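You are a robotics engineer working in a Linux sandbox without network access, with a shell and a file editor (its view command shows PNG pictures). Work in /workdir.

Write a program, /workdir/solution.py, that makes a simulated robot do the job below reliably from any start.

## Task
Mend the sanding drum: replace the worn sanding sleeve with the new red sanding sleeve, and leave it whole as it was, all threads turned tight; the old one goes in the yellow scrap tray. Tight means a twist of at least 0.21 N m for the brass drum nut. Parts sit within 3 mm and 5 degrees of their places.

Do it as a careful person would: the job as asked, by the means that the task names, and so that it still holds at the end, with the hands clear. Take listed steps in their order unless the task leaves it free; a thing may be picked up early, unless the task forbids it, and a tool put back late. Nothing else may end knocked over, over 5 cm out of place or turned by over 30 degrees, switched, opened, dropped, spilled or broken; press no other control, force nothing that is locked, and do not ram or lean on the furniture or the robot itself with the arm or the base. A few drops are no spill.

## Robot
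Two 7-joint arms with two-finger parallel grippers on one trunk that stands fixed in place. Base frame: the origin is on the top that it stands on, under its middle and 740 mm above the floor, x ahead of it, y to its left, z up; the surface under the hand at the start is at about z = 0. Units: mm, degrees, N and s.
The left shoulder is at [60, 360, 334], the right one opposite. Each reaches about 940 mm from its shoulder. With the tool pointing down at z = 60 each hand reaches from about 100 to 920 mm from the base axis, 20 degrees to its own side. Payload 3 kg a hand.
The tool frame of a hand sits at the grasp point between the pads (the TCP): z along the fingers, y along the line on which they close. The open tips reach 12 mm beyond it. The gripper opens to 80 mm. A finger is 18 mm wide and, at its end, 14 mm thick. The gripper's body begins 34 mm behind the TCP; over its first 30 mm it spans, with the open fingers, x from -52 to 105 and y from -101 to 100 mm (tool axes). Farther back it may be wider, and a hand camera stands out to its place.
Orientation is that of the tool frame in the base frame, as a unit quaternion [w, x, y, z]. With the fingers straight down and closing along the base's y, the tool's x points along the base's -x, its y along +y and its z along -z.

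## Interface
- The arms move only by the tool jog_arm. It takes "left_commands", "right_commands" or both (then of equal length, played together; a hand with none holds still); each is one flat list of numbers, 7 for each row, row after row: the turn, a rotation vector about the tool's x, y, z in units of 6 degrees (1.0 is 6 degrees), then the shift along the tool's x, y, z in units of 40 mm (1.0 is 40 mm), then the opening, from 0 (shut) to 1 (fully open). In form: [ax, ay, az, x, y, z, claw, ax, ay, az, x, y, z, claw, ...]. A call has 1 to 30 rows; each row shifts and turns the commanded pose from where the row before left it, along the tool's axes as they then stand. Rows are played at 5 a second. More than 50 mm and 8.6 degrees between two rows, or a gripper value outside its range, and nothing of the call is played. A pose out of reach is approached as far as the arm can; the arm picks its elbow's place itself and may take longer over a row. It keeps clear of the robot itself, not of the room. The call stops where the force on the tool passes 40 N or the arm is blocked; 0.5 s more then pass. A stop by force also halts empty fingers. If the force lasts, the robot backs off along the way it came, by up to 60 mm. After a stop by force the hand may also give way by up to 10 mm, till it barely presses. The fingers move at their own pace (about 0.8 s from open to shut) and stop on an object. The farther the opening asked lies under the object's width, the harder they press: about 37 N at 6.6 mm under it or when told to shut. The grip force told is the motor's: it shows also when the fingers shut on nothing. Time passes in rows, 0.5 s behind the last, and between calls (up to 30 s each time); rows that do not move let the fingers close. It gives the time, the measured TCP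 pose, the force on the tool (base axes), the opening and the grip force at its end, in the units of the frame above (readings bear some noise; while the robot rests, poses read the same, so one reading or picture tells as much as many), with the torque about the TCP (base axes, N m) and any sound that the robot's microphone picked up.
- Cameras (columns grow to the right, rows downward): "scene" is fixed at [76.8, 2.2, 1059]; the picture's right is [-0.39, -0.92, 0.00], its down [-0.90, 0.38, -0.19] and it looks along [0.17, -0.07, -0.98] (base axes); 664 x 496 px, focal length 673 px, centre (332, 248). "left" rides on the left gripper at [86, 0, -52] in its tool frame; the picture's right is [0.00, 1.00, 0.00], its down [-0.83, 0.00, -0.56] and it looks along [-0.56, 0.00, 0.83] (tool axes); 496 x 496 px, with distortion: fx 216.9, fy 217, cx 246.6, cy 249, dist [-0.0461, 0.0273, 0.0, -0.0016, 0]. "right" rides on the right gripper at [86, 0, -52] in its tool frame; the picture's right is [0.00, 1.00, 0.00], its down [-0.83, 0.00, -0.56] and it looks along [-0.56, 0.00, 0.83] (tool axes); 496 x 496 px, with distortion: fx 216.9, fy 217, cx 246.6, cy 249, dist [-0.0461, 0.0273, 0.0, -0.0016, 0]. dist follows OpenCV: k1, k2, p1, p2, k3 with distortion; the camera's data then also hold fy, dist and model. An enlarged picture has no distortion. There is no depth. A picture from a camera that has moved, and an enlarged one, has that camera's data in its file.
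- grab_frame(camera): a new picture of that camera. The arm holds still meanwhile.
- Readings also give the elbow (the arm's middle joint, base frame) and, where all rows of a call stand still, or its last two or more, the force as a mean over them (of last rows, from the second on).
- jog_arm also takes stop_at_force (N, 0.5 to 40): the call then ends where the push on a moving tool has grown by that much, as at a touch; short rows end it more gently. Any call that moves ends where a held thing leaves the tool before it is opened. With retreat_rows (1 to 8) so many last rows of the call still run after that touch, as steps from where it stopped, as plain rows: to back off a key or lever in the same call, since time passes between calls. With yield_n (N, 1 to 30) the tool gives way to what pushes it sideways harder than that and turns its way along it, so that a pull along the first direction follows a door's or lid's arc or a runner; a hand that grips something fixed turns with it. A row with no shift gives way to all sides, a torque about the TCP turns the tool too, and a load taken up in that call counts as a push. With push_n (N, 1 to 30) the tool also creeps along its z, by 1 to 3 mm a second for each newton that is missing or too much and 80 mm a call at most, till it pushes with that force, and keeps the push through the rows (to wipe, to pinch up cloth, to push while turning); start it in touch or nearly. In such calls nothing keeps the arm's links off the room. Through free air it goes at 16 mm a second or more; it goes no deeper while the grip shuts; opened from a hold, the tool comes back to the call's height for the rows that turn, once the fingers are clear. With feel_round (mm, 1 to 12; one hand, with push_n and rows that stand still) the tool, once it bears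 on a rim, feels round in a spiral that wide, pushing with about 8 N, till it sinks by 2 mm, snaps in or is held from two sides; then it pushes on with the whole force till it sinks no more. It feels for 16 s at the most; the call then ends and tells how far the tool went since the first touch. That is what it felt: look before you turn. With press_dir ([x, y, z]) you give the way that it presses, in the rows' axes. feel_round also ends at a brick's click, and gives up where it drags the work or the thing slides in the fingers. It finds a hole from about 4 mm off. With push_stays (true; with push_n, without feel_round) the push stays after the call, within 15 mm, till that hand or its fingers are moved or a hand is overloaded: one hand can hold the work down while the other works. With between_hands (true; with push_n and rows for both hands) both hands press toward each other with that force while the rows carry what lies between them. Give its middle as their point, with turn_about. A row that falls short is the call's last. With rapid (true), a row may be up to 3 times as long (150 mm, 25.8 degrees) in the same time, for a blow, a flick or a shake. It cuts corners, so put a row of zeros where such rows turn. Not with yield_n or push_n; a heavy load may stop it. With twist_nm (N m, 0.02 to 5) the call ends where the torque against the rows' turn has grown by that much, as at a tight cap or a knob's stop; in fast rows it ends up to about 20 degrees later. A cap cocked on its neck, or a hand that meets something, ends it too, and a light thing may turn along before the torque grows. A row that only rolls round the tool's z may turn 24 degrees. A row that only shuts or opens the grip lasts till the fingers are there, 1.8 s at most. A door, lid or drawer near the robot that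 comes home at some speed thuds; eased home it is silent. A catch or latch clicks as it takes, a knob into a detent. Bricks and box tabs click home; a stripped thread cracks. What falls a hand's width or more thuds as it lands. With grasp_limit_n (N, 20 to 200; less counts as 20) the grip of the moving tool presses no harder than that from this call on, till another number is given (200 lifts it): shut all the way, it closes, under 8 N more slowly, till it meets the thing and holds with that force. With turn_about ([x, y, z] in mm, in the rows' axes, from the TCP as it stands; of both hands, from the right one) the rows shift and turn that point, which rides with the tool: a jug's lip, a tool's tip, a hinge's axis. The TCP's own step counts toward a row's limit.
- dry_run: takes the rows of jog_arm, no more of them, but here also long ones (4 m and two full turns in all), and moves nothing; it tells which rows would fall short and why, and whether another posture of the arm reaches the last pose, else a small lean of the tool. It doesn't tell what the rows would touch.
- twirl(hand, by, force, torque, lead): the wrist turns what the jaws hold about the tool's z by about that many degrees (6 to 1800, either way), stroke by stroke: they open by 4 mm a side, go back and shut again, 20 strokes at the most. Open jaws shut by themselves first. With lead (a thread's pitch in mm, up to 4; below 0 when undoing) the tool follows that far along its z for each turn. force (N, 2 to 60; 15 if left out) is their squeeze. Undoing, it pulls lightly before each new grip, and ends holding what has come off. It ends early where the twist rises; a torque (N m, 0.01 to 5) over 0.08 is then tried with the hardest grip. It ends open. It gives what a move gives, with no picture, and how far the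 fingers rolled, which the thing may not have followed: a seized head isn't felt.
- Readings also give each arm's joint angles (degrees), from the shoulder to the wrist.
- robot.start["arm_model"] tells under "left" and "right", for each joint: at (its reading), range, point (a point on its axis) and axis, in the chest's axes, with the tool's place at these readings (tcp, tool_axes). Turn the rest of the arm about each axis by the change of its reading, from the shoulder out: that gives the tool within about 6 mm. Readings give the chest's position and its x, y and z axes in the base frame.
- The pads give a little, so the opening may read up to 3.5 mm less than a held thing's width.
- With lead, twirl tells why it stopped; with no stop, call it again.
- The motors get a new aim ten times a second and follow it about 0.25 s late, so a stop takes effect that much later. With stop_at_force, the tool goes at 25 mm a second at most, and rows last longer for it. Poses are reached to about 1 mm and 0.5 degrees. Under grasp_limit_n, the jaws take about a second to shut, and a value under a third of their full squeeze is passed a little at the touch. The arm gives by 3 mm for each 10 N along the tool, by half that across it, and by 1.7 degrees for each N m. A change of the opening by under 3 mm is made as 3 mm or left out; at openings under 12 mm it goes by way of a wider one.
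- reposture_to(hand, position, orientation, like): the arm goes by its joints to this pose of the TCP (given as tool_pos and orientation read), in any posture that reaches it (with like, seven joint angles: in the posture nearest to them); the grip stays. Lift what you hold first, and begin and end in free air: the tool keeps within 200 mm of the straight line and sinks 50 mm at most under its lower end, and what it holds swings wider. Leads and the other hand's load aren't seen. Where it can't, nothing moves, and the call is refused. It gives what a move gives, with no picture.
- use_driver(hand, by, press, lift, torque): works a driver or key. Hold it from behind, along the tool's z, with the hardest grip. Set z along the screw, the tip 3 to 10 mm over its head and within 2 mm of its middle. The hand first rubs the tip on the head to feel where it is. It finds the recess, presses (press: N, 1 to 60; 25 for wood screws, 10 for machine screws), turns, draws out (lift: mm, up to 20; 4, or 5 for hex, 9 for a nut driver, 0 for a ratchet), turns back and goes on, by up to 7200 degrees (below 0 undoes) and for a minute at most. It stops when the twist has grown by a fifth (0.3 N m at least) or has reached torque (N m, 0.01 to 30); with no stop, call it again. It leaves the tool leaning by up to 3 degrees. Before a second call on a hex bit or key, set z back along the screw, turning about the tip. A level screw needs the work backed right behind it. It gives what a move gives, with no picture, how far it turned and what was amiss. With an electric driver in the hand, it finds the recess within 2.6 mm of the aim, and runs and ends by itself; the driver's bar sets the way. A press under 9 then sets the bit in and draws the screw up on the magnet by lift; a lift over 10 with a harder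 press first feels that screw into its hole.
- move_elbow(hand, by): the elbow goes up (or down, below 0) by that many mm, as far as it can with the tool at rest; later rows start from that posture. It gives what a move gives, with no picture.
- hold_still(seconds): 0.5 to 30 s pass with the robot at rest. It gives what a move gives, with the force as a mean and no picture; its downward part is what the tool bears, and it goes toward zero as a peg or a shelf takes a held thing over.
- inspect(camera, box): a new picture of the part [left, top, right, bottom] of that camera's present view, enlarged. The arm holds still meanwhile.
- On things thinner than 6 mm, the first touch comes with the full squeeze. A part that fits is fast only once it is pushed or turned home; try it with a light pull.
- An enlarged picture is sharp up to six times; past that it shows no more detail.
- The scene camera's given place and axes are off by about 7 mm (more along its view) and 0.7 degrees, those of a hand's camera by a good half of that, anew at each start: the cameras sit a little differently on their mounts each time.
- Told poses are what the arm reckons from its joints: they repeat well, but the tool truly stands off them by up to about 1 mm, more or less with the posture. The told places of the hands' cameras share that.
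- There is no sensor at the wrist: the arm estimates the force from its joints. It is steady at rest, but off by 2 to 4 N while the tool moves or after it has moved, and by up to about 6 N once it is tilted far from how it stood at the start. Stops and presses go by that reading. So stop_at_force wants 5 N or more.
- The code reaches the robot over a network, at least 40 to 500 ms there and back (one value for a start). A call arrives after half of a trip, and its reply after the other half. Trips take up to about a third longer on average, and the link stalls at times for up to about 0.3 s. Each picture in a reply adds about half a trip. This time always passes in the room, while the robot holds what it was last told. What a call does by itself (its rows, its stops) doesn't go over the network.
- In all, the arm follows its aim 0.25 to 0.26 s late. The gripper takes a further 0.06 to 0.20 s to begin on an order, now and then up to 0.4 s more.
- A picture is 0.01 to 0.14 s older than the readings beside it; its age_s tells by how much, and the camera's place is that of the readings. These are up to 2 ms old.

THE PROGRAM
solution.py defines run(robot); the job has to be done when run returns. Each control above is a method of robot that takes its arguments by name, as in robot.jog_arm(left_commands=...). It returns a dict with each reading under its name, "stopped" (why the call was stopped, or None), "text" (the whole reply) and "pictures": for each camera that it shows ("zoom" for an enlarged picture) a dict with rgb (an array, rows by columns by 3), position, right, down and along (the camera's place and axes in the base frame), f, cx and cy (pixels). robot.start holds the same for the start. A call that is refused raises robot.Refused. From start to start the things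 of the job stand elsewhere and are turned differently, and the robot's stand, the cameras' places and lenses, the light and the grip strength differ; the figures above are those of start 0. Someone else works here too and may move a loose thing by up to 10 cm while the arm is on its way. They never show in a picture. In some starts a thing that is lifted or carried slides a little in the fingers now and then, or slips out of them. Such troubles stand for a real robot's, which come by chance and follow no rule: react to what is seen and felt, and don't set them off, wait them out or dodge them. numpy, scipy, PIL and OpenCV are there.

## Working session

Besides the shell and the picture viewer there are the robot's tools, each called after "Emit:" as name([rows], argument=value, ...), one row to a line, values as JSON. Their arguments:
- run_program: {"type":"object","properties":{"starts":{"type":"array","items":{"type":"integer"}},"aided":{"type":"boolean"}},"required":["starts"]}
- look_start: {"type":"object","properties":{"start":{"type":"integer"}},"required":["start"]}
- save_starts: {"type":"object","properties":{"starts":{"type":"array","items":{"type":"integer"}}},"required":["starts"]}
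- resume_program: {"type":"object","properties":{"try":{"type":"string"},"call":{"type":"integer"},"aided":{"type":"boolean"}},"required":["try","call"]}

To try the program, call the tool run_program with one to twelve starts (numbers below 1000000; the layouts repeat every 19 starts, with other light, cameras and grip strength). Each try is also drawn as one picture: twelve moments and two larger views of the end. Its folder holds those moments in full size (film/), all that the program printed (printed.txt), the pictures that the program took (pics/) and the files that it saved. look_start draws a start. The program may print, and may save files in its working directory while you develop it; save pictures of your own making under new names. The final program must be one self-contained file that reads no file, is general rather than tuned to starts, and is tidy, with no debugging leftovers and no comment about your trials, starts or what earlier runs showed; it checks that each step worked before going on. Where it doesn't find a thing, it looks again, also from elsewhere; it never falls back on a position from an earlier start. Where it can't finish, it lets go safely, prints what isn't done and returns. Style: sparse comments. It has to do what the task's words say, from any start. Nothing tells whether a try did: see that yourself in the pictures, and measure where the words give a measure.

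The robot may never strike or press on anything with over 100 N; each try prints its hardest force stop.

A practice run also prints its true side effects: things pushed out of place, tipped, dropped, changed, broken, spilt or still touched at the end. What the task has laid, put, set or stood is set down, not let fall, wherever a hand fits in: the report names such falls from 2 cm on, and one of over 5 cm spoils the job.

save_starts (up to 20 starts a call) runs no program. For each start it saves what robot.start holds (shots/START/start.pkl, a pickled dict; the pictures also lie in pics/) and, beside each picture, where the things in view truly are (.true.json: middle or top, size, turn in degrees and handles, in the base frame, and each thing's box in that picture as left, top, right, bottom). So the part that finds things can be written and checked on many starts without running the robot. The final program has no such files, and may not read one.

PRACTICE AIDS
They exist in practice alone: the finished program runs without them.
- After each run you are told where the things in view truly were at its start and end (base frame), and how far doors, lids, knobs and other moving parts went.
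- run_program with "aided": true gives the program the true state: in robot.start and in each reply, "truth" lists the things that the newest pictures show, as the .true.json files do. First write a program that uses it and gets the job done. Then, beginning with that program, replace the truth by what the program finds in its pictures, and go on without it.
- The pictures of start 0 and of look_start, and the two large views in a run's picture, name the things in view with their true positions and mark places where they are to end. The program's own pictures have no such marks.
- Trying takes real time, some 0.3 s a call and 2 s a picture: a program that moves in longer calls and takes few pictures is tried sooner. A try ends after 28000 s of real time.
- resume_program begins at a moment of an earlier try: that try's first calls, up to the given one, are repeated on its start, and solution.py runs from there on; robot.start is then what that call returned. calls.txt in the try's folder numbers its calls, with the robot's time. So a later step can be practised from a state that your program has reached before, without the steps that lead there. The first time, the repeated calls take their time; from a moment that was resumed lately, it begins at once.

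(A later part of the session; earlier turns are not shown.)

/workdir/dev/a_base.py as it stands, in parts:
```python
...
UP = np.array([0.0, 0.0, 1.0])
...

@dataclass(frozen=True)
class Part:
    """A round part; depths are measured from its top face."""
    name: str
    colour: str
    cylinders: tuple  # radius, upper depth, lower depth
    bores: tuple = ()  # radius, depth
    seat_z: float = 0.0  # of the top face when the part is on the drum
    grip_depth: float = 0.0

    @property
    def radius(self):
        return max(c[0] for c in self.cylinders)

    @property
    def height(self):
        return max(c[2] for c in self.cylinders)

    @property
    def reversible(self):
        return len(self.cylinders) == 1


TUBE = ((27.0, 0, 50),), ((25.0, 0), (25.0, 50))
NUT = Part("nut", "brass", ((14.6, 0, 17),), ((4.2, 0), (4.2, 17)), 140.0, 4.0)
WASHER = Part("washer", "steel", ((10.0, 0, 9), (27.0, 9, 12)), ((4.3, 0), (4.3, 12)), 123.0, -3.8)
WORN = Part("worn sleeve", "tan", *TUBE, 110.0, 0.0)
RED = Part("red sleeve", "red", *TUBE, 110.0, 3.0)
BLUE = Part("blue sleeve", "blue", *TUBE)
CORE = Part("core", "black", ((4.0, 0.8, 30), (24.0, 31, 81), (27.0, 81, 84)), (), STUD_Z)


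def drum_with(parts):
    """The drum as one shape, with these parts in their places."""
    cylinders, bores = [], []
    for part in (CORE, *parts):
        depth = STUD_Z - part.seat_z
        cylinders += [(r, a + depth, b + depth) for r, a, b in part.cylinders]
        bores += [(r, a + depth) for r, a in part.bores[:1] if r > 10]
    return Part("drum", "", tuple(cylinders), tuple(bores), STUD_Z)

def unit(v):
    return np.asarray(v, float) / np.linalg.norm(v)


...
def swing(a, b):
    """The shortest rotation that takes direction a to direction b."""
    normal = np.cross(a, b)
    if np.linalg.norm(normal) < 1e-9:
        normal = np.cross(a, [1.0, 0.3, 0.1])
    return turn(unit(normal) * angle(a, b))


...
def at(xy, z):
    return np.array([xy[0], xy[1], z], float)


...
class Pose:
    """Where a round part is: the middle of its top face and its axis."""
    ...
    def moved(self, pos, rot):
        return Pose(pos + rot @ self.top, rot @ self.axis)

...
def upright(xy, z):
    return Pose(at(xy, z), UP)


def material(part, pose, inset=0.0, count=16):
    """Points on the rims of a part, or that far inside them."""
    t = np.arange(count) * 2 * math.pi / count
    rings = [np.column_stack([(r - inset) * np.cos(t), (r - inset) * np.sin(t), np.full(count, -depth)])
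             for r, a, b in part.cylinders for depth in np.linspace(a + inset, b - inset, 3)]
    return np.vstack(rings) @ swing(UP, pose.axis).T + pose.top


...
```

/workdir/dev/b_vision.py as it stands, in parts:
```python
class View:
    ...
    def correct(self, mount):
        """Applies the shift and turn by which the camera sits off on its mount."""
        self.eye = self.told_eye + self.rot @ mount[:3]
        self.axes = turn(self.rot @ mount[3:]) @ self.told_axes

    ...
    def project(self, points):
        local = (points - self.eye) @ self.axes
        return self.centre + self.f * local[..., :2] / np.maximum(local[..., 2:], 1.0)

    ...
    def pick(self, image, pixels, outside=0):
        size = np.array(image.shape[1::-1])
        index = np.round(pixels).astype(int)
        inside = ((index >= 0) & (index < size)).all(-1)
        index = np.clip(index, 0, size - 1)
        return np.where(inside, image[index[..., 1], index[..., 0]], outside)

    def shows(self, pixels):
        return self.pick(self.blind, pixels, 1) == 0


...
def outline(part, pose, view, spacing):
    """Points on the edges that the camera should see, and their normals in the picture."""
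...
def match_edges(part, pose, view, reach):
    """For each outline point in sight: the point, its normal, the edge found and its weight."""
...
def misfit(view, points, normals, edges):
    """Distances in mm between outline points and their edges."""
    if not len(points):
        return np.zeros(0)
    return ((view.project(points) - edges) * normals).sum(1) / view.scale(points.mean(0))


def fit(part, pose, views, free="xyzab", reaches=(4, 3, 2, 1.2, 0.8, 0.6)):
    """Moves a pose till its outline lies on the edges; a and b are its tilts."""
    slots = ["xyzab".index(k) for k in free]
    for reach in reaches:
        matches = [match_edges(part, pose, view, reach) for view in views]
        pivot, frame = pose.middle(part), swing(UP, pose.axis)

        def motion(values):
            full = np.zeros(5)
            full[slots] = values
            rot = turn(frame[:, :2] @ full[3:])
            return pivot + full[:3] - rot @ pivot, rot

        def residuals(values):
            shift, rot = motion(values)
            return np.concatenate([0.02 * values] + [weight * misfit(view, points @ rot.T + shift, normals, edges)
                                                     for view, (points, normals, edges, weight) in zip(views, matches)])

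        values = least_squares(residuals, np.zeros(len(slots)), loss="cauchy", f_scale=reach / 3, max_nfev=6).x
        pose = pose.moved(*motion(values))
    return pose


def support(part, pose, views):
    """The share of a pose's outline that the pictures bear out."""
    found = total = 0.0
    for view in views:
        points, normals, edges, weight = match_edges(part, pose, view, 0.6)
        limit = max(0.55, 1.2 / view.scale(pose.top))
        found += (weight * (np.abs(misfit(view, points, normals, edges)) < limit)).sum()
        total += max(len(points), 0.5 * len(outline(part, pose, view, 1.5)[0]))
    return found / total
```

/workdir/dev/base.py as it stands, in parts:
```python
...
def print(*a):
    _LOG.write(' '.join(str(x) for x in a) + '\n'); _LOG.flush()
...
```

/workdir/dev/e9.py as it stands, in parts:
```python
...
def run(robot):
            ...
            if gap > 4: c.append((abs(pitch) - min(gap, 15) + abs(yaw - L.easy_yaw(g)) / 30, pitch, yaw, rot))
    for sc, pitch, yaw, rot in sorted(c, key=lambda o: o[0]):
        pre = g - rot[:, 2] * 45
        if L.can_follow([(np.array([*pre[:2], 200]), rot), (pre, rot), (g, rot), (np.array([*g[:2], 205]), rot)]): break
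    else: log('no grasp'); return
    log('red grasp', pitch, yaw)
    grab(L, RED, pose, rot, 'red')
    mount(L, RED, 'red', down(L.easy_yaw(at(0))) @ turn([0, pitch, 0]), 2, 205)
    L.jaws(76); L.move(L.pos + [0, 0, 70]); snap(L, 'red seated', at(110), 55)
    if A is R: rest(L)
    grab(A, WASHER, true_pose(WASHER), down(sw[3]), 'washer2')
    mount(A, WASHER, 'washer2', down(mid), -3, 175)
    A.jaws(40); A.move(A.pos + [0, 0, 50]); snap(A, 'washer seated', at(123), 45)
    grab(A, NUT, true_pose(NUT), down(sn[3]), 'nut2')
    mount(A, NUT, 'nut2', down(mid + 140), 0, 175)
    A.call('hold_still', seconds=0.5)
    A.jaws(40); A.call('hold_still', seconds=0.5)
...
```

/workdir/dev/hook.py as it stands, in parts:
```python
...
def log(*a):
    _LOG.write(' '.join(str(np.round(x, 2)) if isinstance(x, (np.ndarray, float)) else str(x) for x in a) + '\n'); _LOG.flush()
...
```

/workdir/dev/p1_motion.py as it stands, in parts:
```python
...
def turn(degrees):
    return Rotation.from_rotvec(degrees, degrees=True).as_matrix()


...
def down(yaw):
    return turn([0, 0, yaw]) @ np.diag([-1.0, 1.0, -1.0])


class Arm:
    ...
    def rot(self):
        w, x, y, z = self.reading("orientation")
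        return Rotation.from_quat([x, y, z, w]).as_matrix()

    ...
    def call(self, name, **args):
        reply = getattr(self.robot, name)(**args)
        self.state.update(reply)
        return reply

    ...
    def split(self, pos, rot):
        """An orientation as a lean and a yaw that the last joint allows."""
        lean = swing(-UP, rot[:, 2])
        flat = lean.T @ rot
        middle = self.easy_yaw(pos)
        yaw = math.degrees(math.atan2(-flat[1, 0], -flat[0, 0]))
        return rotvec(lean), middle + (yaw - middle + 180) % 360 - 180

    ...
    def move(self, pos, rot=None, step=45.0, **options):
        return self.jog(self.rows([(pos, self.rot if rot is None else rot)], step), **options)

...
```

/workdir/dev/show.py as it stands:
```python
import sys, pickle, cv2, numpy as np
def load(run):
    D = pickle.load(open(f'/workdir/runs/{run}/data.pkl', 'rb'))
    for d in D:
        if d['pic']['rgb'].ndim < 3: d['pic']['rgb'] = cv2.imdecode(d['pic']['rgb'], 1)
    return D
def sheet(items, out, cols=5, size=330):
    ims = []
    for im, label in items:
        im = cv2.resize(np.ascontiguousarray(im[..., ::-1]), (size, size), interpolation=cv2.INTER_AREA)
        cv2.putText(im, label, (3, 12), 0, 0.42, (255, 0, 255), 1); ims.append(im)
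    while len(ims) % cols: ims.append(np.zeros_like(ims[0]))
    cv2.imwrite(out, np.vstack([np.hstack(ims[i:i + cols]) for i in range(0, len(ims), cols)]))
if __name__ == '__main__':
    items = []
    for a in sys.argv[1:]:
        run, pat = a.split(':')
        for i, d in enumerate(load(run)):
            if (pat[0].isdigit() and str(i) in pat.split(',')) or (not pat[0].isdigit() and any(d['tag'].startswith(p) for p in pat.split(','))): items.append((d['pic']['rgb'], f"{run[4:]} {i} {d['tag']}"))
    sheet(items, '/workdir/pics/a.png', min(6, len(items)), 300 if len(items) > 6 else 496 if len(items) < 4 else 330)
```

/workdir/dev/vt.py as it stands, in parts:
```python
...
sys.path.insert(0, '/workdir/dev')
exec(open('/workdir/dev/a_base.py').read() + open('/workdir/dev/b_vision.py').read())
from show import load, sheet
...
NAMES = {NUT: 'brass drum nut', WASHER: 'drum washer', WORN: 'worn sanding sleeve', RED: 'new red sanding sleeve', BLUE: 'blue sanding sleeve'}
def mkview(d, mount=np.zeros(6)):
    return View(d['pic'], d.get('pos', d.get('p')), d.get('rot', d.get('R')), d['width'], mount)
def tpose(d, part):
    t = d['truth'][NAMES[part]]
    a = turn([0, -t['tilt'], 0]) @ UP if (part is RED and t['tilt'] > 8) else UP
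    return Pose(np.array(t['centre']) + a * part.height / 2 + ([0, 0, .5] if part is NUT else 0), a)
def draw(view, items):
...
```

View /workdir/pics/a.png

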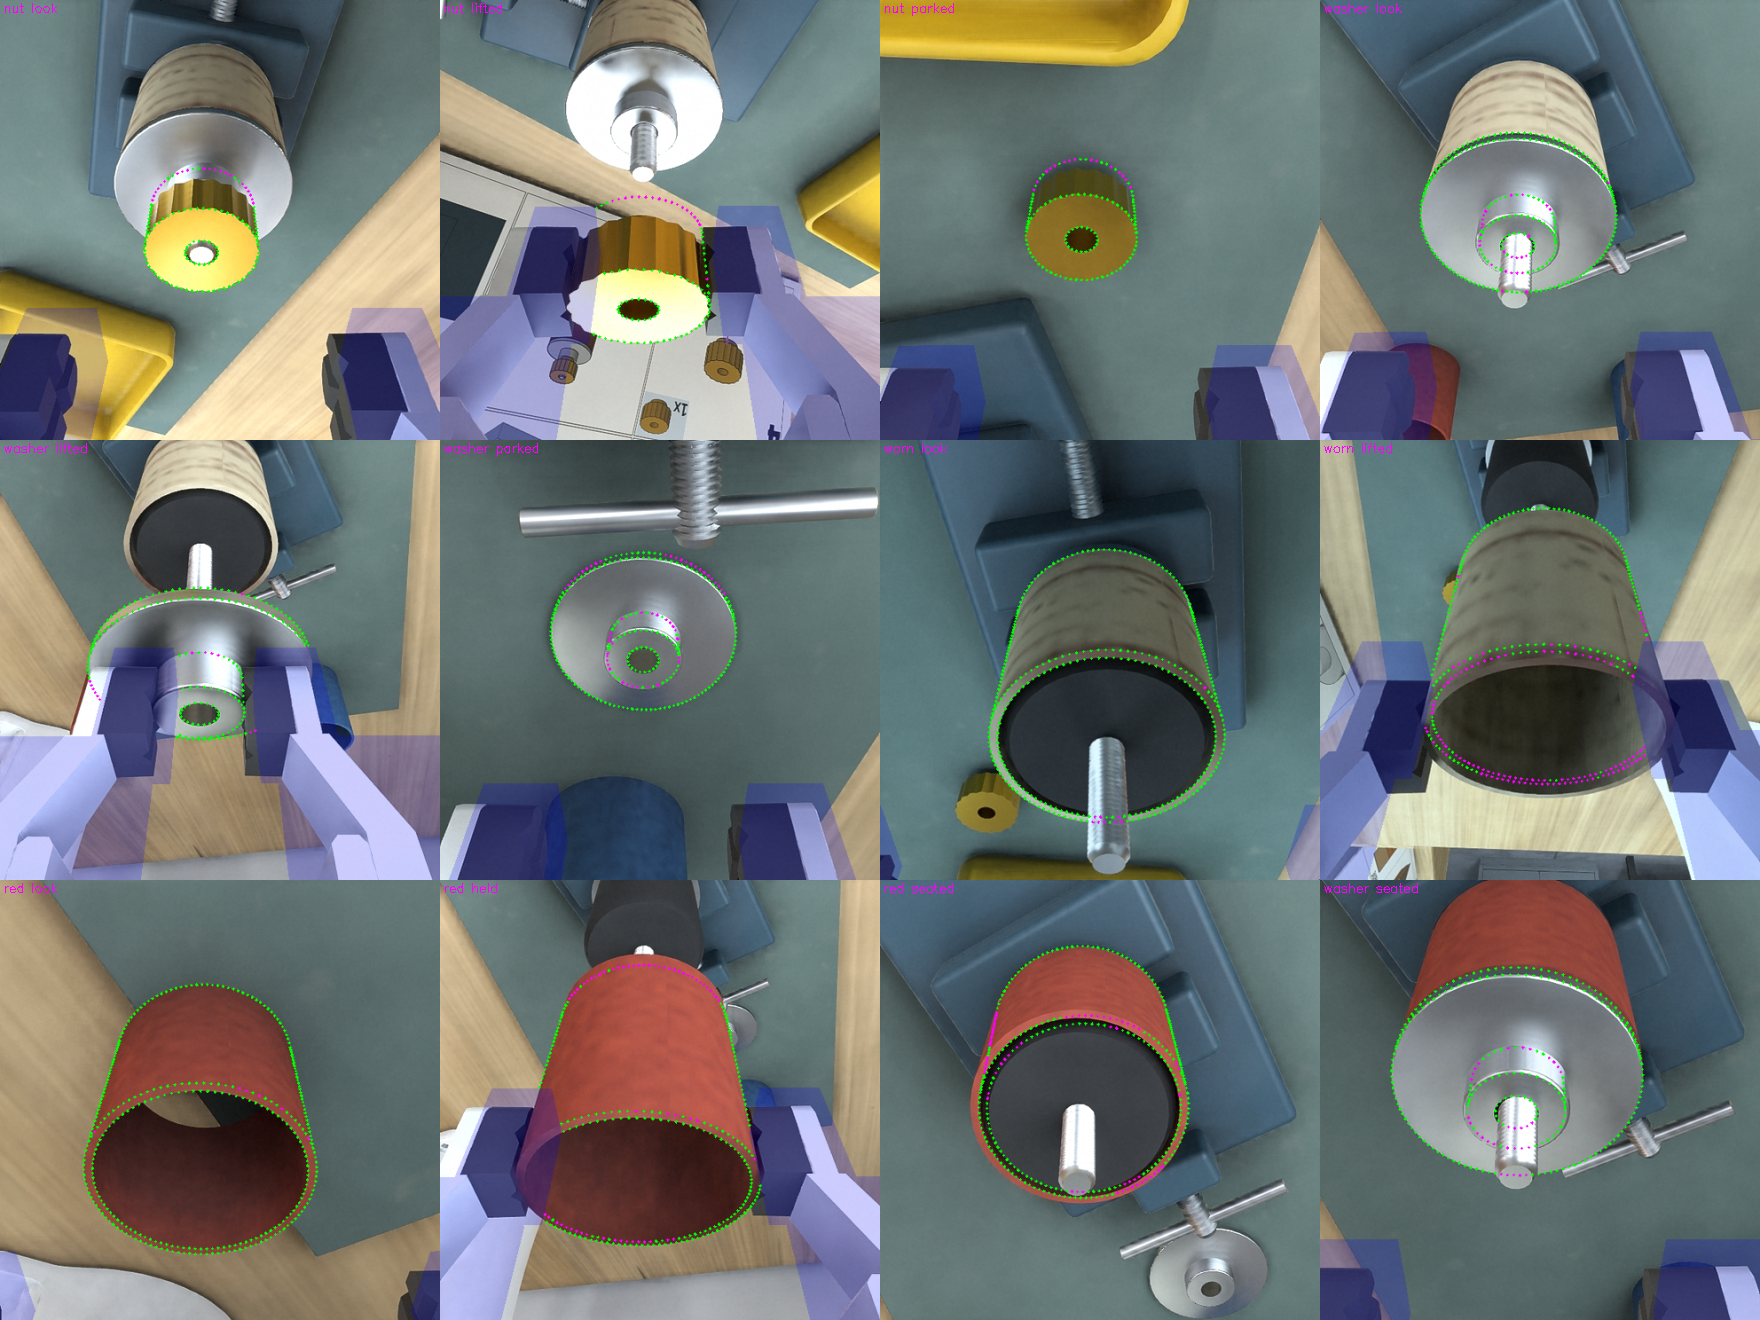

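```bash
cd /workdir; tail -3 runs/010_start24/calls.txt | cut -c1-100
cat > dev/e10.py <<'E'
def snap(a, tag, P=None, half=45):
    a.tag = tag
    if P is None: return a.call('inspect', camera=a.side, box=[0, 0, 496, 496])
    d = a.rot.T @ (P - a.pos) - [86, 0, -52]
    z = d @ [-.562, 0, .827]
    h = max(42, half * 217 / z)
    u, v = np.clip([248 + 217 * d[1] / z, 248 + 217 * (d @ [-.827, 0, -.562]) / z], h, 496 - h)
    return a.call('inspect', camera=a.side, box=[int(u - h), int(v - h), int(u + h), int(v + h)])
def run(robot):
    st = dict(robot.start); st.setdefault('arm_model', {'left': {'point': [[60, 360, 0]]}, 'right': {'point': [[60, -360, 0]]}})
    A = Arm(robot, 'left', st); A.opening = 80
    N = np.array([263, -127, 21.])
    A.move(np.array([263, -100, 260.]), down(-90)); snap(A, 'wide'); snap(A, 'vise', np.array([271, 34, 30.]), 130)
    A.move(np.array([263, -127, 100.]), down(-180)); snap(A, 'nut', N, 30)
    A.move(np.array([263, -127, 45.]), down(-180)); snap(A, 'nut', N, 30)
    A.move(np.array([263, -127, 200.]), down(-180))
    A.move(np.array([220, 30, 230.]), down(-180)); snap(A, 'vise', np.array([271, 34, 30.]), 130)
    A.move(np.array([271, -40, 200.]), down(-180) @ turn([-35, 0, 0])); snap(A, 'vise', np.array([271, 34, 30.]), 130)
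E
cat dev/p1_motion.py dev/p3_plan.py dev/e10.py dev/hook.py > solution.py
```

```text
177 340.6 s inspect
178 342.2 s jog_arm
179 345.5 s jog_arm
```

Emit:
resume_program(try="010_start24", call=179, aided=true)

```text
start 24: the program ran to its end; ended at 365 s after 12 calls; force stops 0; side effects: none; picture: runs/011_start24/film.png
truly, at the start (base frame, mm): sanding drum middle [272.0, 34.0, 77.0], turned -87.0 degrees; new red sanding sleeve middle [273.0, -181.0, 37.0], turned -56.0 degrees; drum washer middle [271.0, 45.0, 117.0], turned -87.0 degrees; brass drum nut middle [271.0, 45.0, 131.0], turned -87.0 degrees; worn sanding sleeve middle [271.0, 45.0, 85.0], turned -87.0 degrees; yellow scrap tray top [310.0, 205.0, 16.0], turned -90.0 degrees; sanding drum leaflet middle [563.0, -17.0, 133.0], turned -88.0 degrees; yellow scrap tray middle [310.0, 205.0, 27.0], turned -90.0 degrees
truly, at the end (base frame, mm): sanding drum middle [272.0, 34.0, 77.0], turned -87.0 degrees; new red sanding sleeve middle [271.0, 45.0, 85.0], turned -37.0 degrees; drum washer middle [271.0, 46.0, 117.0], turned -78.0 degrees; brass drum nut middle [263.0, -127.0, 21.0], turned 49.0 degrees; sanding drum board middle [310.0, -20.0, 6.0], turned -90.0 degrees; blue sanding sleeve middle [350.0, -270.0, 37.0], turned -90.0 degrees; yellow scrap tray middle [310.0, 205.0, 27.0], turned -90.0 degrees; sanding drum leaflet middle [563.0, -17.0, 133.0], turned -88.0 degrees
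```

```bash
cd /workdir; python3 - <<'E'
import sys; sys.path.insert(0,'dev')
from show import *
D=load('011_start24'); print({k:v for k,v in D[0]['pic'].items() if k!='rgb'})
sheet([(d['pic']['rgb'],d['tag']) for d in D],'pics/a.png',3,496)
E
```

```text
{'position': array([262.3, -13. , 311.3]), 'right': array([ 1.    ,  0.0048, -0.0053]), 'down': array([ 0.007 , -0.8285,  0.5601]), 'along': array([-0.0017, -0.5601, -0.8285]), 'f': 214.2, 'cx': 245.3, 'cy': 248.9, 'age_s': 0.023}
```

View /workdir/pics/a.png

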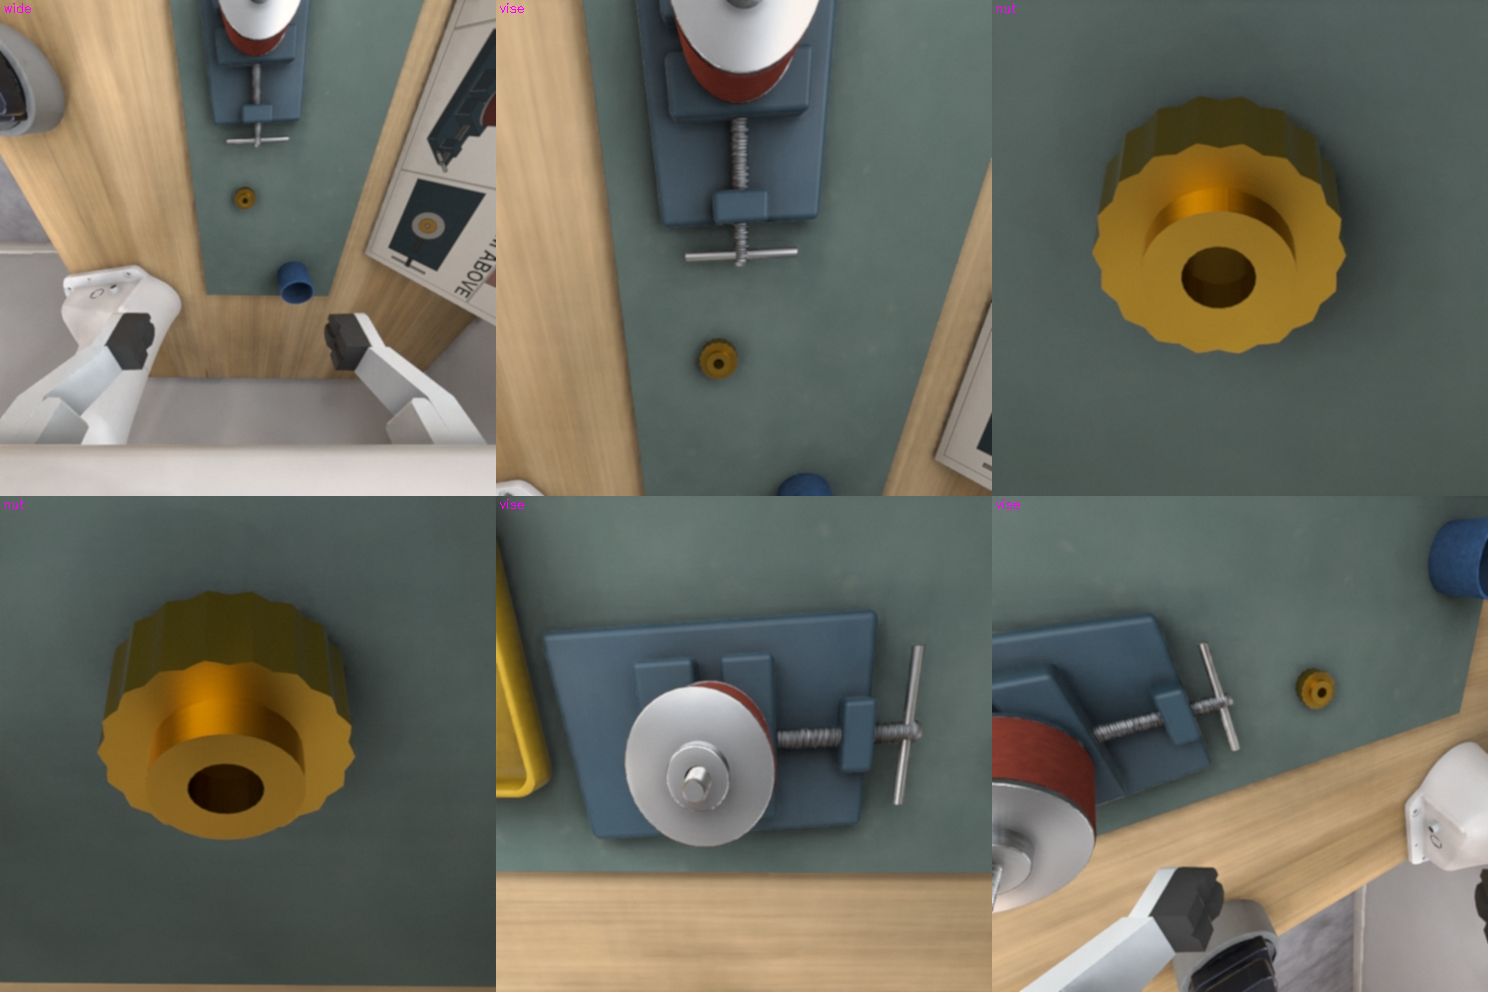

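```bash
cd /workdir; cat > /tmp/t2.py <<'E'
exec(open('/workdir/dev/vt.py').read())
import glob, itertools
from dataclasses import replace
def soft(part,pose,v):
    pts,n,e,w=match_edges(part,pose,v,1.0)
    return (w*np.exp(-(misfit(v,pts,n,e)/0.3)**2)).sum()/max(len(pts),1)
def multi(part,t,v):
    c=[fit(part,Pose(t.top+v.rot@np.array(o,float),t.axis),[v],'xyz',(4,3,2,1,.6)) for o in [(0,0,0),(0,4,0),(0,-4,0),(4,0,0),(-4,0,0),(0,0,5),(0,0,-5)]]
    return max(c,key=lambda p:soft(part,p,v))
sets={'nut':[], 'washer':[], 'core':[]}
for r in ['007_start0','007_start12','010_start21','010_start22','010_start25','010_start30','010_start37','010_start32']:
    for d in load(r):
        if d['tag'] in('nut look','nut parked','nut2 look'): sets['nut'].append((mkview(d),tpose(d,NUT)))
        if d['tag'] in('washer look','washer parked','washer2 look','washer held'): sets['washer'].append((mkview(d),tpose(d,WASHER)))
        if d['tag'] in('red seated','worn look'): sets['core'].append((mkview(d),upright(d['truth']['worn sanding sleeve' if 'worn' in d['tag'] else NAMES[RED]]['centre'],141)))
for d in load('011_start24'):
    if d['tag']=='nut': sets['nut']+= [(mkview(d),Pose(np.array([263,-127,12.]),-UP))]*4
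mk={'nut':(lambda q:replace(NUT,cylinders=((14.6,0,q[0]),(q[1],q[0],17)),bores=((q[2],0),(q[2],17))),[12,9,4.2]),
 'washer':(lambda q:replace(WASHER,cylinders=((q[0],q[3],q[1]),(27,q[1],q[4])),bores=((q[2],q[3]),(q[2],12))),[10.5,9,4.3,0,12]),
 'core':(lambda q:replace(CORE,cylinders=((q[0],q[1],q[2]),(q[4],q[2],31),(27,31,81)),bores=((q[3],31),)),[4,.8,30,25,23])}
for k,(f,q) in mk.items():
    q=np.array(q,float); S=[(v,multi(f(q),t,v),t) for v,t in sets[k]]
    for it in range(2):
        for j in range(len(q)):
            ds=np.arange(-1.6,1.61,.2); sc=[np.mean([soft(f(q+np.eye(len(q))[j]*dq),p,v) for v,p,_ in S]) for dq in ds]
            q[j]+=ds[np.argmax(sc)]
        S=[(v,fit(f(q),p,[v],'xyz',(1,.6,.6)),t) for v,p,t in S]
        print(k,q,round(max(sc),3))
    print(np.array([v.rot.T@(p.top-t.top) for v,p,t in S])[:6].round(1).tolist())
E
time python3 /tmp/t2.py
```

```text
nut [11.8  9.   4.2] 0.725
nut [11.8  9.   4.2] 0.729
[[0.6, -5.3, -4.1], [1.2, -4.0, -2.3], [1.3, -3.9, -2.2], [-3.5, 1.4, 5.7], [-3.4, 3.4, 8.1], [-3.3, 3.7, 7.8]]
washer [10.5  9.   4.3 -0.  12. ] 0.701
washer [10.5  9.   4.3 -0.2 12. ] 0.704
[[1.3, -4.6, -2.4], [0.2, -3.9, -2.5], [0.8, -4.5, -2.2], [0.8, -4.4, -2.5], [-4.0, 2.6, 8.2], [-3.3, 1.4, 6.8]]
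core [ 4.   0.8 31.2 24.8 24.6] 0.707
core [ 4.   0.8 31.  24.8 24.8] 0.788
[[-1.9, 3.0, -6.4], [0.6, -4.7, -2.8], [-2.9, -0.2, 5.5], [-2.9, 2.9, 7.2], [-1.7, 2.0, 2.3], [5.7, 1.1, -10.5]]
real	0m28.648s
user	0m28.523s
sys	0m0.242s
```

```bash
cd /workdir; python3 - <<'E'
s=open('dev/a_base.py').read()
s=s.replace('((14.6, 0, 17),), ((4.2, 0), (4.2, 17))','((14.6, 0, 12), (9.0, 12, 17)), ((4.2, 0), (4.2, 17))').replace('((10.0, 0, 9), (27.0, 9, 12))','((10.5, 0, 9), (27.0, 9, 12))')
s=s.replace('((4.0, 0.8, 30), (24.0, 31, 81), (27.0, 81, 84))','((4.0, 0.8, 31), (24.7, 31, 81), (27.0, 81, 84))')
open('dev/a_base.py','w').write(s)
E
cat > /tmp/t3.py <<'E'
exec(open('/workdir/dev/vt.py').read())
import glob
def multi(part,t,v):
    c=[fit(part,Pose(t.top+v.rot@np.array(o,float),t.axis),[v],'xyz',(4,3,2,1,.6)) for o in [(0,0,0),(0,4,0),(0,-4,0),(4,0,0),(-4,0,0),(0,0,7),(0,0,-7)]]
    return max(c,key=lambda p:support(part,p,[v]))
from collections import defaultdict
H=defaultdict(list)
def hsv(v): return cv2.cvtColor(v.smooth/255,cv2.COLOR_RGB2HSV)
for r in sorted(glob.glob('runs/010*'))+sorted(glob.glob('runs/007*')):
    for d in load(r[5:]):
        k=d['tag'].split()[0].rstrip('2'); 
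        if d['tag']=='survey':
            v=mkview(d); h=hsv(v); T=d['truth']
            for nm,key,z,offs in (('board','sanding drum board',12,[(80,-150),(80,100),(-80,120),(90,0)]),('wood','sanding drum board',0,[(-150,60),(-150,150),(140,0)]),('tray','yellow scrap tray',16,[(0,0),(25,25),(-25,-25)]),('blue','blue sanding sleeve',37,[(-22,0),(0,20),(0,-20)]),('vise','sanding drum',20,[(0,60),(30,45),(-30,-45)])):
                if key in T:
                    px=v.project(np.array([at(np.array(T[key]['centre'][:2])+o,z) for o in offs])); px=px[v.shows(px)].round().astype(int)
                    if len(px): H[nm].append(h[px[:,1],px[:,0]])
            continue
        if k not in('nut','washer','worn','red') or d['tag'].split()[-1] not in('look','parked'): continue
        part={'nut':NUT,'washer':WASHER,'worn':WORN,'red':RED}[k]; v=mkview(d)
        p=multi(part,tpose(d,part),v)
        if support(part,p,[v])<.65: continue
        px=v.project(material(part,p,1.2)); px=px[v.shows(px)].round().astype(int)
        H[k].append(hsv(v)[px[:,1],px[:,0]])
for k,L in H.items():
    M=np.array([np.median(np.column_stack([(a[:,0]+60)%360-60,a[:,1:]]),0) for a in L]); A=np.vstack(L); A[:,0]=(A[:,0]+60)%360-60
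    print(k,len(L),'pix H',np.percentile(A[:,0],[3,15,50,85,97]).round(),'S',np.percentile(A[:,1],[3,15,50,85,97]),'V',np.percentile(A[:,2],[3,50,97]),'| med H',M[:,0].min().round(),M[:,0].max().round(),'S',M[:,1].min().round(2),M[:,1].max().round(2))
E
time python3 /tmp/t3.py
```

```text
tray 30 pix H [42. 44. 46. 49. 51.] S [0.6  0.63 0.66 0.69 0.72] V [0.73 0.86 0.99] | med H 42.0 54.0 S 0.6 0.72
blue 25 pix H [210. 212. 214. 215. 216.] S [0.5  0.53 0.57 0.61 0.63] V [0.13 0.29 0.45] | med H 210.0 215.0 S 0.5 0.63
vise 30 pix H [ 51. 186. 205. 209. 214.] S [0.04 0.11 0.3  0.36 0.39] V [0.21 0.39 0.91] | med H 154.0 211.0 S 0.02 0.42
board 21 pix H [ 96. 163. 175. 191. 206.] S [0.12 0.15 0.18 0.24 0.34] V [0.36 0.47 0.64] | med H 151.0 200.0 S 0.12 0.26
wood 21 pix H [34. 35. 37. 40. 52.] S [0.19 0.23 0.29 0.32 0.35] V [0.58 0.77 0.9 ] | med H 33.0 52.0 S 0.19 0.35
nut 44 pix H [38. 41. 44. 52. 59.] S [0.43 0.6  0.71 0.76 0.81] V [0.23 0.53 1.  ] | med H 39.0 52.0 S 0.53 0.78
washer 44 pix H [-21.  30. 198. 218. 251.] S [0.   0.02 0.05 0.1  0.16] V [0.34 0.64 1.  ] | med H 20.0 221.0 S 0.01 0.24
worn 30 pix H [ 15.  26.  41.  71. 220.] S [0.03 0.11 0.22 0.32 0.39] V [0.16 0.45 0.9 ] | med H 30.0 84.0 S 0.15 0.33
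red 18 pix H [ 1.  4.  7.  8. 10.] S [0.47 0.53 0.59 0.65 0.73] V [0.12 0.43 0.64] | med H 4.0 10.0 S 0.52 0.68
real	0m18.060s
user	0m18.192s
sys	0m0.116s
```

```bash
cd /workdir; python3 - <<'E'
s=open('dev/b_vision.py').read()
s=s[:s.index('def support(')]
s='''# Hue from, hue to (degrees), least and most saturation.
COLOURS = {"red": (-14, 18, 0.42, 1), "blue": (198, 232, 0.45, 1), "brass": (28, 64, 0.42, 1),
           "yellow": (34, 62, 0.48, 1), "tan": (12, 95, 0.07, 0.44), "steel": (-60, 300, 0, 0.12),
           "green": (95, 222, 0.06, 0.45)}


def colour_mask(rgb, colour):
    hue, saturation, _ = cv2.split(cv2.cvtColor(rgb.astype(np.float32) / 255, cv2.COLOR_RGB2HSV))
    hue = (hue + 60) % 360 - 60
    first, last, least, most = COLOURS[colour]
    return (hue >= first) & (hue <= last) & (saturation >= least) & (saturation <= most)


'''+s+'''@dataclass
class Sighting:
    pose: Pose
    share: float  # of the outline that the picture bears out
    merit: float


def judge(part, pose, view):
    points, normals, edges, weight = match_edges(part, pose, view, 0.6)
    limit = max(0.5, 1.0 / view.scale(pose.top))
    found = (weight / (1 + (misfit(view, points, normals, edges) / limit) ** 4)).sum()
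    share = found / max(len(points), 0.5 * len(outline(part, pose, view, 1.5)[0]))
    if part.colour:
        pixels = view.project(material(part, pose, 1.2))
        pixels = pixels[view.shows(pixels)]
        coloured = view.pick(view.mask(part.colour), pixels).sum() / max(len(pixels), 1)
        share *= min(1.0, (0.8 if part.colour == "steel" else 0.3) + coloured * 1.2)
    return Sighting(pose, share, found * share)


class Scanner:
    """Slides a part's outline over a coarse copy of a picture."""

    def __init__(self, part, view, near, coarseness):
        self.part, self.view = part, view
        self.shrink = min(1.0, 1 / (coarseness * view.scale(near)))
        small = cv2.resize(view.rgb, None, fx=self.shrink, fy=self.shrink, interpolation=cv2.INTER_AREA)
        gy, gx = np.gradient(np.log(cv2.GaussianBlur(small.astype(np.float32), (0, 0), 0.6) + 25), axis=(0, 1))
        maps = []
        for t in np.arange(8) * math.pi / 8:
            across = np.linalg.norm(gx * math.cos(t) + gy * math.sin(t), axis=2)
            along = np.linalg.norm(gy * math.cos(t) - gx * math.sin(t), axis=2)
            edge = np.maximum(across - along, 0)
            edge = edge / (edge + 0.04)
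            maps.append((edge + cv2.dilate(edge, np.ones((3, 3)))) / 2)
        colour = colour_mask(small, part.colour) if part.colour else np.zeros(small.shape[:2])
        self.maps = np.pad(np.array(maps + [colour], np.float32), ((0, 0), (1, 1), (1, 1)))

    def best_shift(self, pose, span):
        part, view = self.part, self.view
        _, pixels, normals = outline(part, pose, view, 4.0)
        middle = pose.middle(part)
        scale = view.scale(middle)
        reach = math.ceil(span * scale * self.shrink)
        steps = np.arange(-reach, reach + 1)

        def mean(layers, pixels):
            u, v = np.round((pixels + 0.5) * self.shrink + 0.5).astype(int).T
            rows = np.clip(v[:, None] + steps, 0, self.maps.shape[1] - 1)
            columns = np.clip(u[:, None] + steps, 0, self.maps.shape[2] - 1)
            return self.maps[np.reshape(layers, (-1, 1, 1)), rows[:, :, None], columns[:, None, :]].mean(0)

        score = mean(np.round(np.arctan2(normals[:, 1], normals[:, 0]) * 8 / math.pi).astype(int) % 8, pixels)
        if part.colour:
            rim = view.project(material(part, pose, -4.0)).astype(np.float32)
            inside = mean(8, view.project(material(part, pose, 1.5, 8)))
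            score += (0.1 if part.colour == "steel" else 0.5) * (inside - mean(8, cv2.convexHull(rim)[:, 0]))
        row, column = np.unravel_index(score.argmax(), score.shape)
        shift = view.axes[:, :2] @ [steps[column], steps[row]] / (scale * self.shrink)
        return float(score.max()), Pose(pose.top + shift, pose.axis)


def search(part, view, guesses, span, free="xyzab", tries=4, coarseness=1.0):
    """The best fit of a part within span mm of any of the guessed poses."""
    scanner = Scanner(part, view, guesses[0].top, coarseness)
    ranked = sorted((scanner.best_shift(guess, span) for guess in guesses), key=lambda hit: -hit[0])
    reaches = [r for r in (4, 3, 3, 2, 2, 1.2, 0.8, 0.6, 0.6) if r <= 2 * coarseness]
    sightings = [judge(part, fit(part, pose, view, free, reaches), view) for _, pose in ranked[:tries]]
    best = max(sightings, key=lambda s: s.merit)
    ray = unit(best.pose.top - view.eye) / view.scale(best.pose.top) * view.f / part.radius
    for depth in (-1.5, 1.5):
        pose = fit(part, Pose(best.pose.top + depth * ray, best.pose.axis), view, free, (1, 0.8, 0.6, 0.6))
        sightings.append(judge(part, pose, view))
    return max(sightings, key=lambda s: s.merit)


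def along_sight(pose, view, depths):
    return [Pose(pose.top + depth * unit(pose.top - view.eye), pose.axis) for depth in depths]


def calibrate(shape, sightings):
    """The camera's mount error and the place of an upright shape, from several views of it."""
    matches = []
    for view, pose in sightings:
        points, *rest = match_edges(shape, pose, view, 0.6)
        matches.append((view, points - pose.top, *rest))

    def residuals(values):
        out = [values[:3] / 12, values[3:6]]
        for view, points, normals, edges, weight in matches:
            view.correct(values[:6])
            out.append(weight * misfit(view, points + at(values[6:], shape.seat_z), normals, edges))
        return np.concatenate(out)

    guess = np.concatenate([np.zeros(6), sightings[0][1].top[:2]])
    result = least_squares(residuals, least_squares(residuals, guess).x, loss="soft_l1", f_scale=0.3)
    return result.x[:6], result.x[6:], float(np.mean(np.abs(result.fun)))


'''
s=s.replace('''    def shows(self, pixels):''','''    def mask(self, colour):
        return colour_mask(self.smooth, colour)

    def shows(self, pixels):''')
i=s.index('def fit('); j=s.index('@dataclass\nclass Sighting')
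s=s[:i]+'''def fit(part, pose, view, free, reaches):
    """Moves a pose till its outline lies on the edges; a and b are its two tilts."""
    slots = ["xyzab".index(k) for k in free]
    for reach in reaches:
        points, normals, edges, weight = match_edges(part, pose, view, reach)
        pivot, frame = pose.middle(part), swing(UP, pose.axis)

        def motion(values):
            full = np.zeros(5)
            full[slots] = values
            rot = turn(frame[:, :2] @ full[3:])
            return pivot + full[:3] - rot @ pivot, rot

        def residuals(values):
            shift, rot = motion(values)
            return np.concatenate([0.02 * values, weight * misfit(view, points @ rot.T + shift, normals, edges)])

        values = least_squares(residuals, np.zeros(len(slots)), loss="cauchy", f_scale=reach / 3, max_nfev=6).x
        pose = pose.moved(*motion(values))
    return pose


'''+s[j:]
open('dev/b_vision.py','w').write(s)
E
cat > /tmp/t4.py <<'E'
exec(open('/workdir/dev/vt.py').read())
import time
items=[]
shape=drum_with([WORN,WASHER,NUT])
for r in (1,3,7,8,10,14):
    D=pickle.load(open(f'runs/005_start{r}/data.pkl','rb'))
    for side in 'rl':
        S=[];sh=[];t0=time.time()
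        for d in D:
            if d['tag']=='cal' and d['side'][0]==side:
                v=mkview(d); t=upright(np.array(d['truth'][NAMES[NUT]]['centre'][:2])+np.random.randn(2)*4,141)
                s=search(shape,v,along_sight(t,v,(-12,-6,0,6,12)),25,'xyz'); S.append((v,s.pose)); sh.append(round(float(s.share),2))
        m,xy,e=calibrate(shape,S)
        res=[]
        for v,p in S:
            v.correct(m); res.append(fit(shape,upright(xy,141),v,'xyz',(1,.6,.6)).top-at(xy,141))
        print(r,side,m,xy-d['truth'][NAMES[NUT]]['centre'][:2],round(e,2),sh,'res',np.abs(res).max(0),round(time.time()-t0,1))
        if r in(1,7): items+=[(draw(v,[(shape,upright(xy,141))]),'') for v,p in S[:5:2]]
sheet(items,'/workdir/pics/a.png',6,320)
E
python3 /tmp/t4.py
```

```text
1 r [ 6.83 -0.22  0.92 -0.03 -0.09  0.01] [ 1.41 -1.23] 0.18 [0.92, 0.9, 0.9, 0.93, 0.95] res [0.15 0.1  0.57] 1.3
1 l [-0.8   9.76 -4.35  0.12 -0.19  6.34] [-0.36 -0.05] 0.17 [0.93, 0.92, 0.94, 0.92, 0.95] res [0.69 0.23 1.56] 1.3
3 r [0.8  8.73 0.56 0.06 0.   5.13] [1.19 2.  ] 0.21 [0.92, 0.91, 0.92, 0.92, 0.94] res [0.59 0.22 0.9 ] 1.2
3 l [-0.66 -7.07 -1.39 -0.12  0.33 -7.04] [ 0.8  -0.84] 0.18 [0.92, 0.9, 0.93, 0.91, 0.94] res [0.77 0.45 1.34] 1.2
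7 r [-1.73 -1.79  8.2   0.25 -0.07 -0.06] [ 0.3  -1.17] 0.21 [0.93, 0.91, 0.9, 0.93, 0.95] res [0.28 0.16 0.85] 1.2
7 l [-3.77 -0.75  2.15  0.22 -0.2  -0.14] [-0.91 -0.06] 0.2 [0.91, 0.91, 0.92, 0.94, 0.94] res [0.34 0.15 0.93] 1.2
8 r [ 6.44 -4.    0.86  0.21 -0.03 -0.26] [-1.8  -1.49] 0.21 [0.91, 0.9, 0.9, 0.92, 0.93] res [0.14 0.32 0.44] 1.3
8 l [-0.48 -1.   -4.72  0.07 -0.27  0.03] [-1.17  0.63] 0.18 [0.91, 0.9, 0.92, 0.93, 0.94] res [0.18 0.28 0.87] 1.2
10 r [-1.79 10.95  7.82  0.11 -0.05  5.94] [1.   0.38] 0.19 [0.92, 0.92, 0.92, 0.92, 0.95] res [0.43 0.4  0.92] 1.3
10 l [-1.35 -4.42 -1.49 -0.06 -0.19  0.04] [-0.2  -0.77] 0.19 [0.91, 0.91, 0.93, 0.92, 0.94] res [0.22 0.09 0.93] 1.2
14 r [ 0.63  1.39 -1.28  0.14 -0.19  0.08] [-0.2  -2.02] 0.18 [0.93, 0.9, 0.91, 0.94, 0.95] res [0.16 0.08 0.83] 1.3
14 l [ 6.35 -1.32 -6.6  -0.28 -0.14 -0.27] [-0.18  0.84] 0.19 [0.91, 0.91, 0.91, 0.91, 0.92] res [0.23 0.21 0.65] 1.3
```

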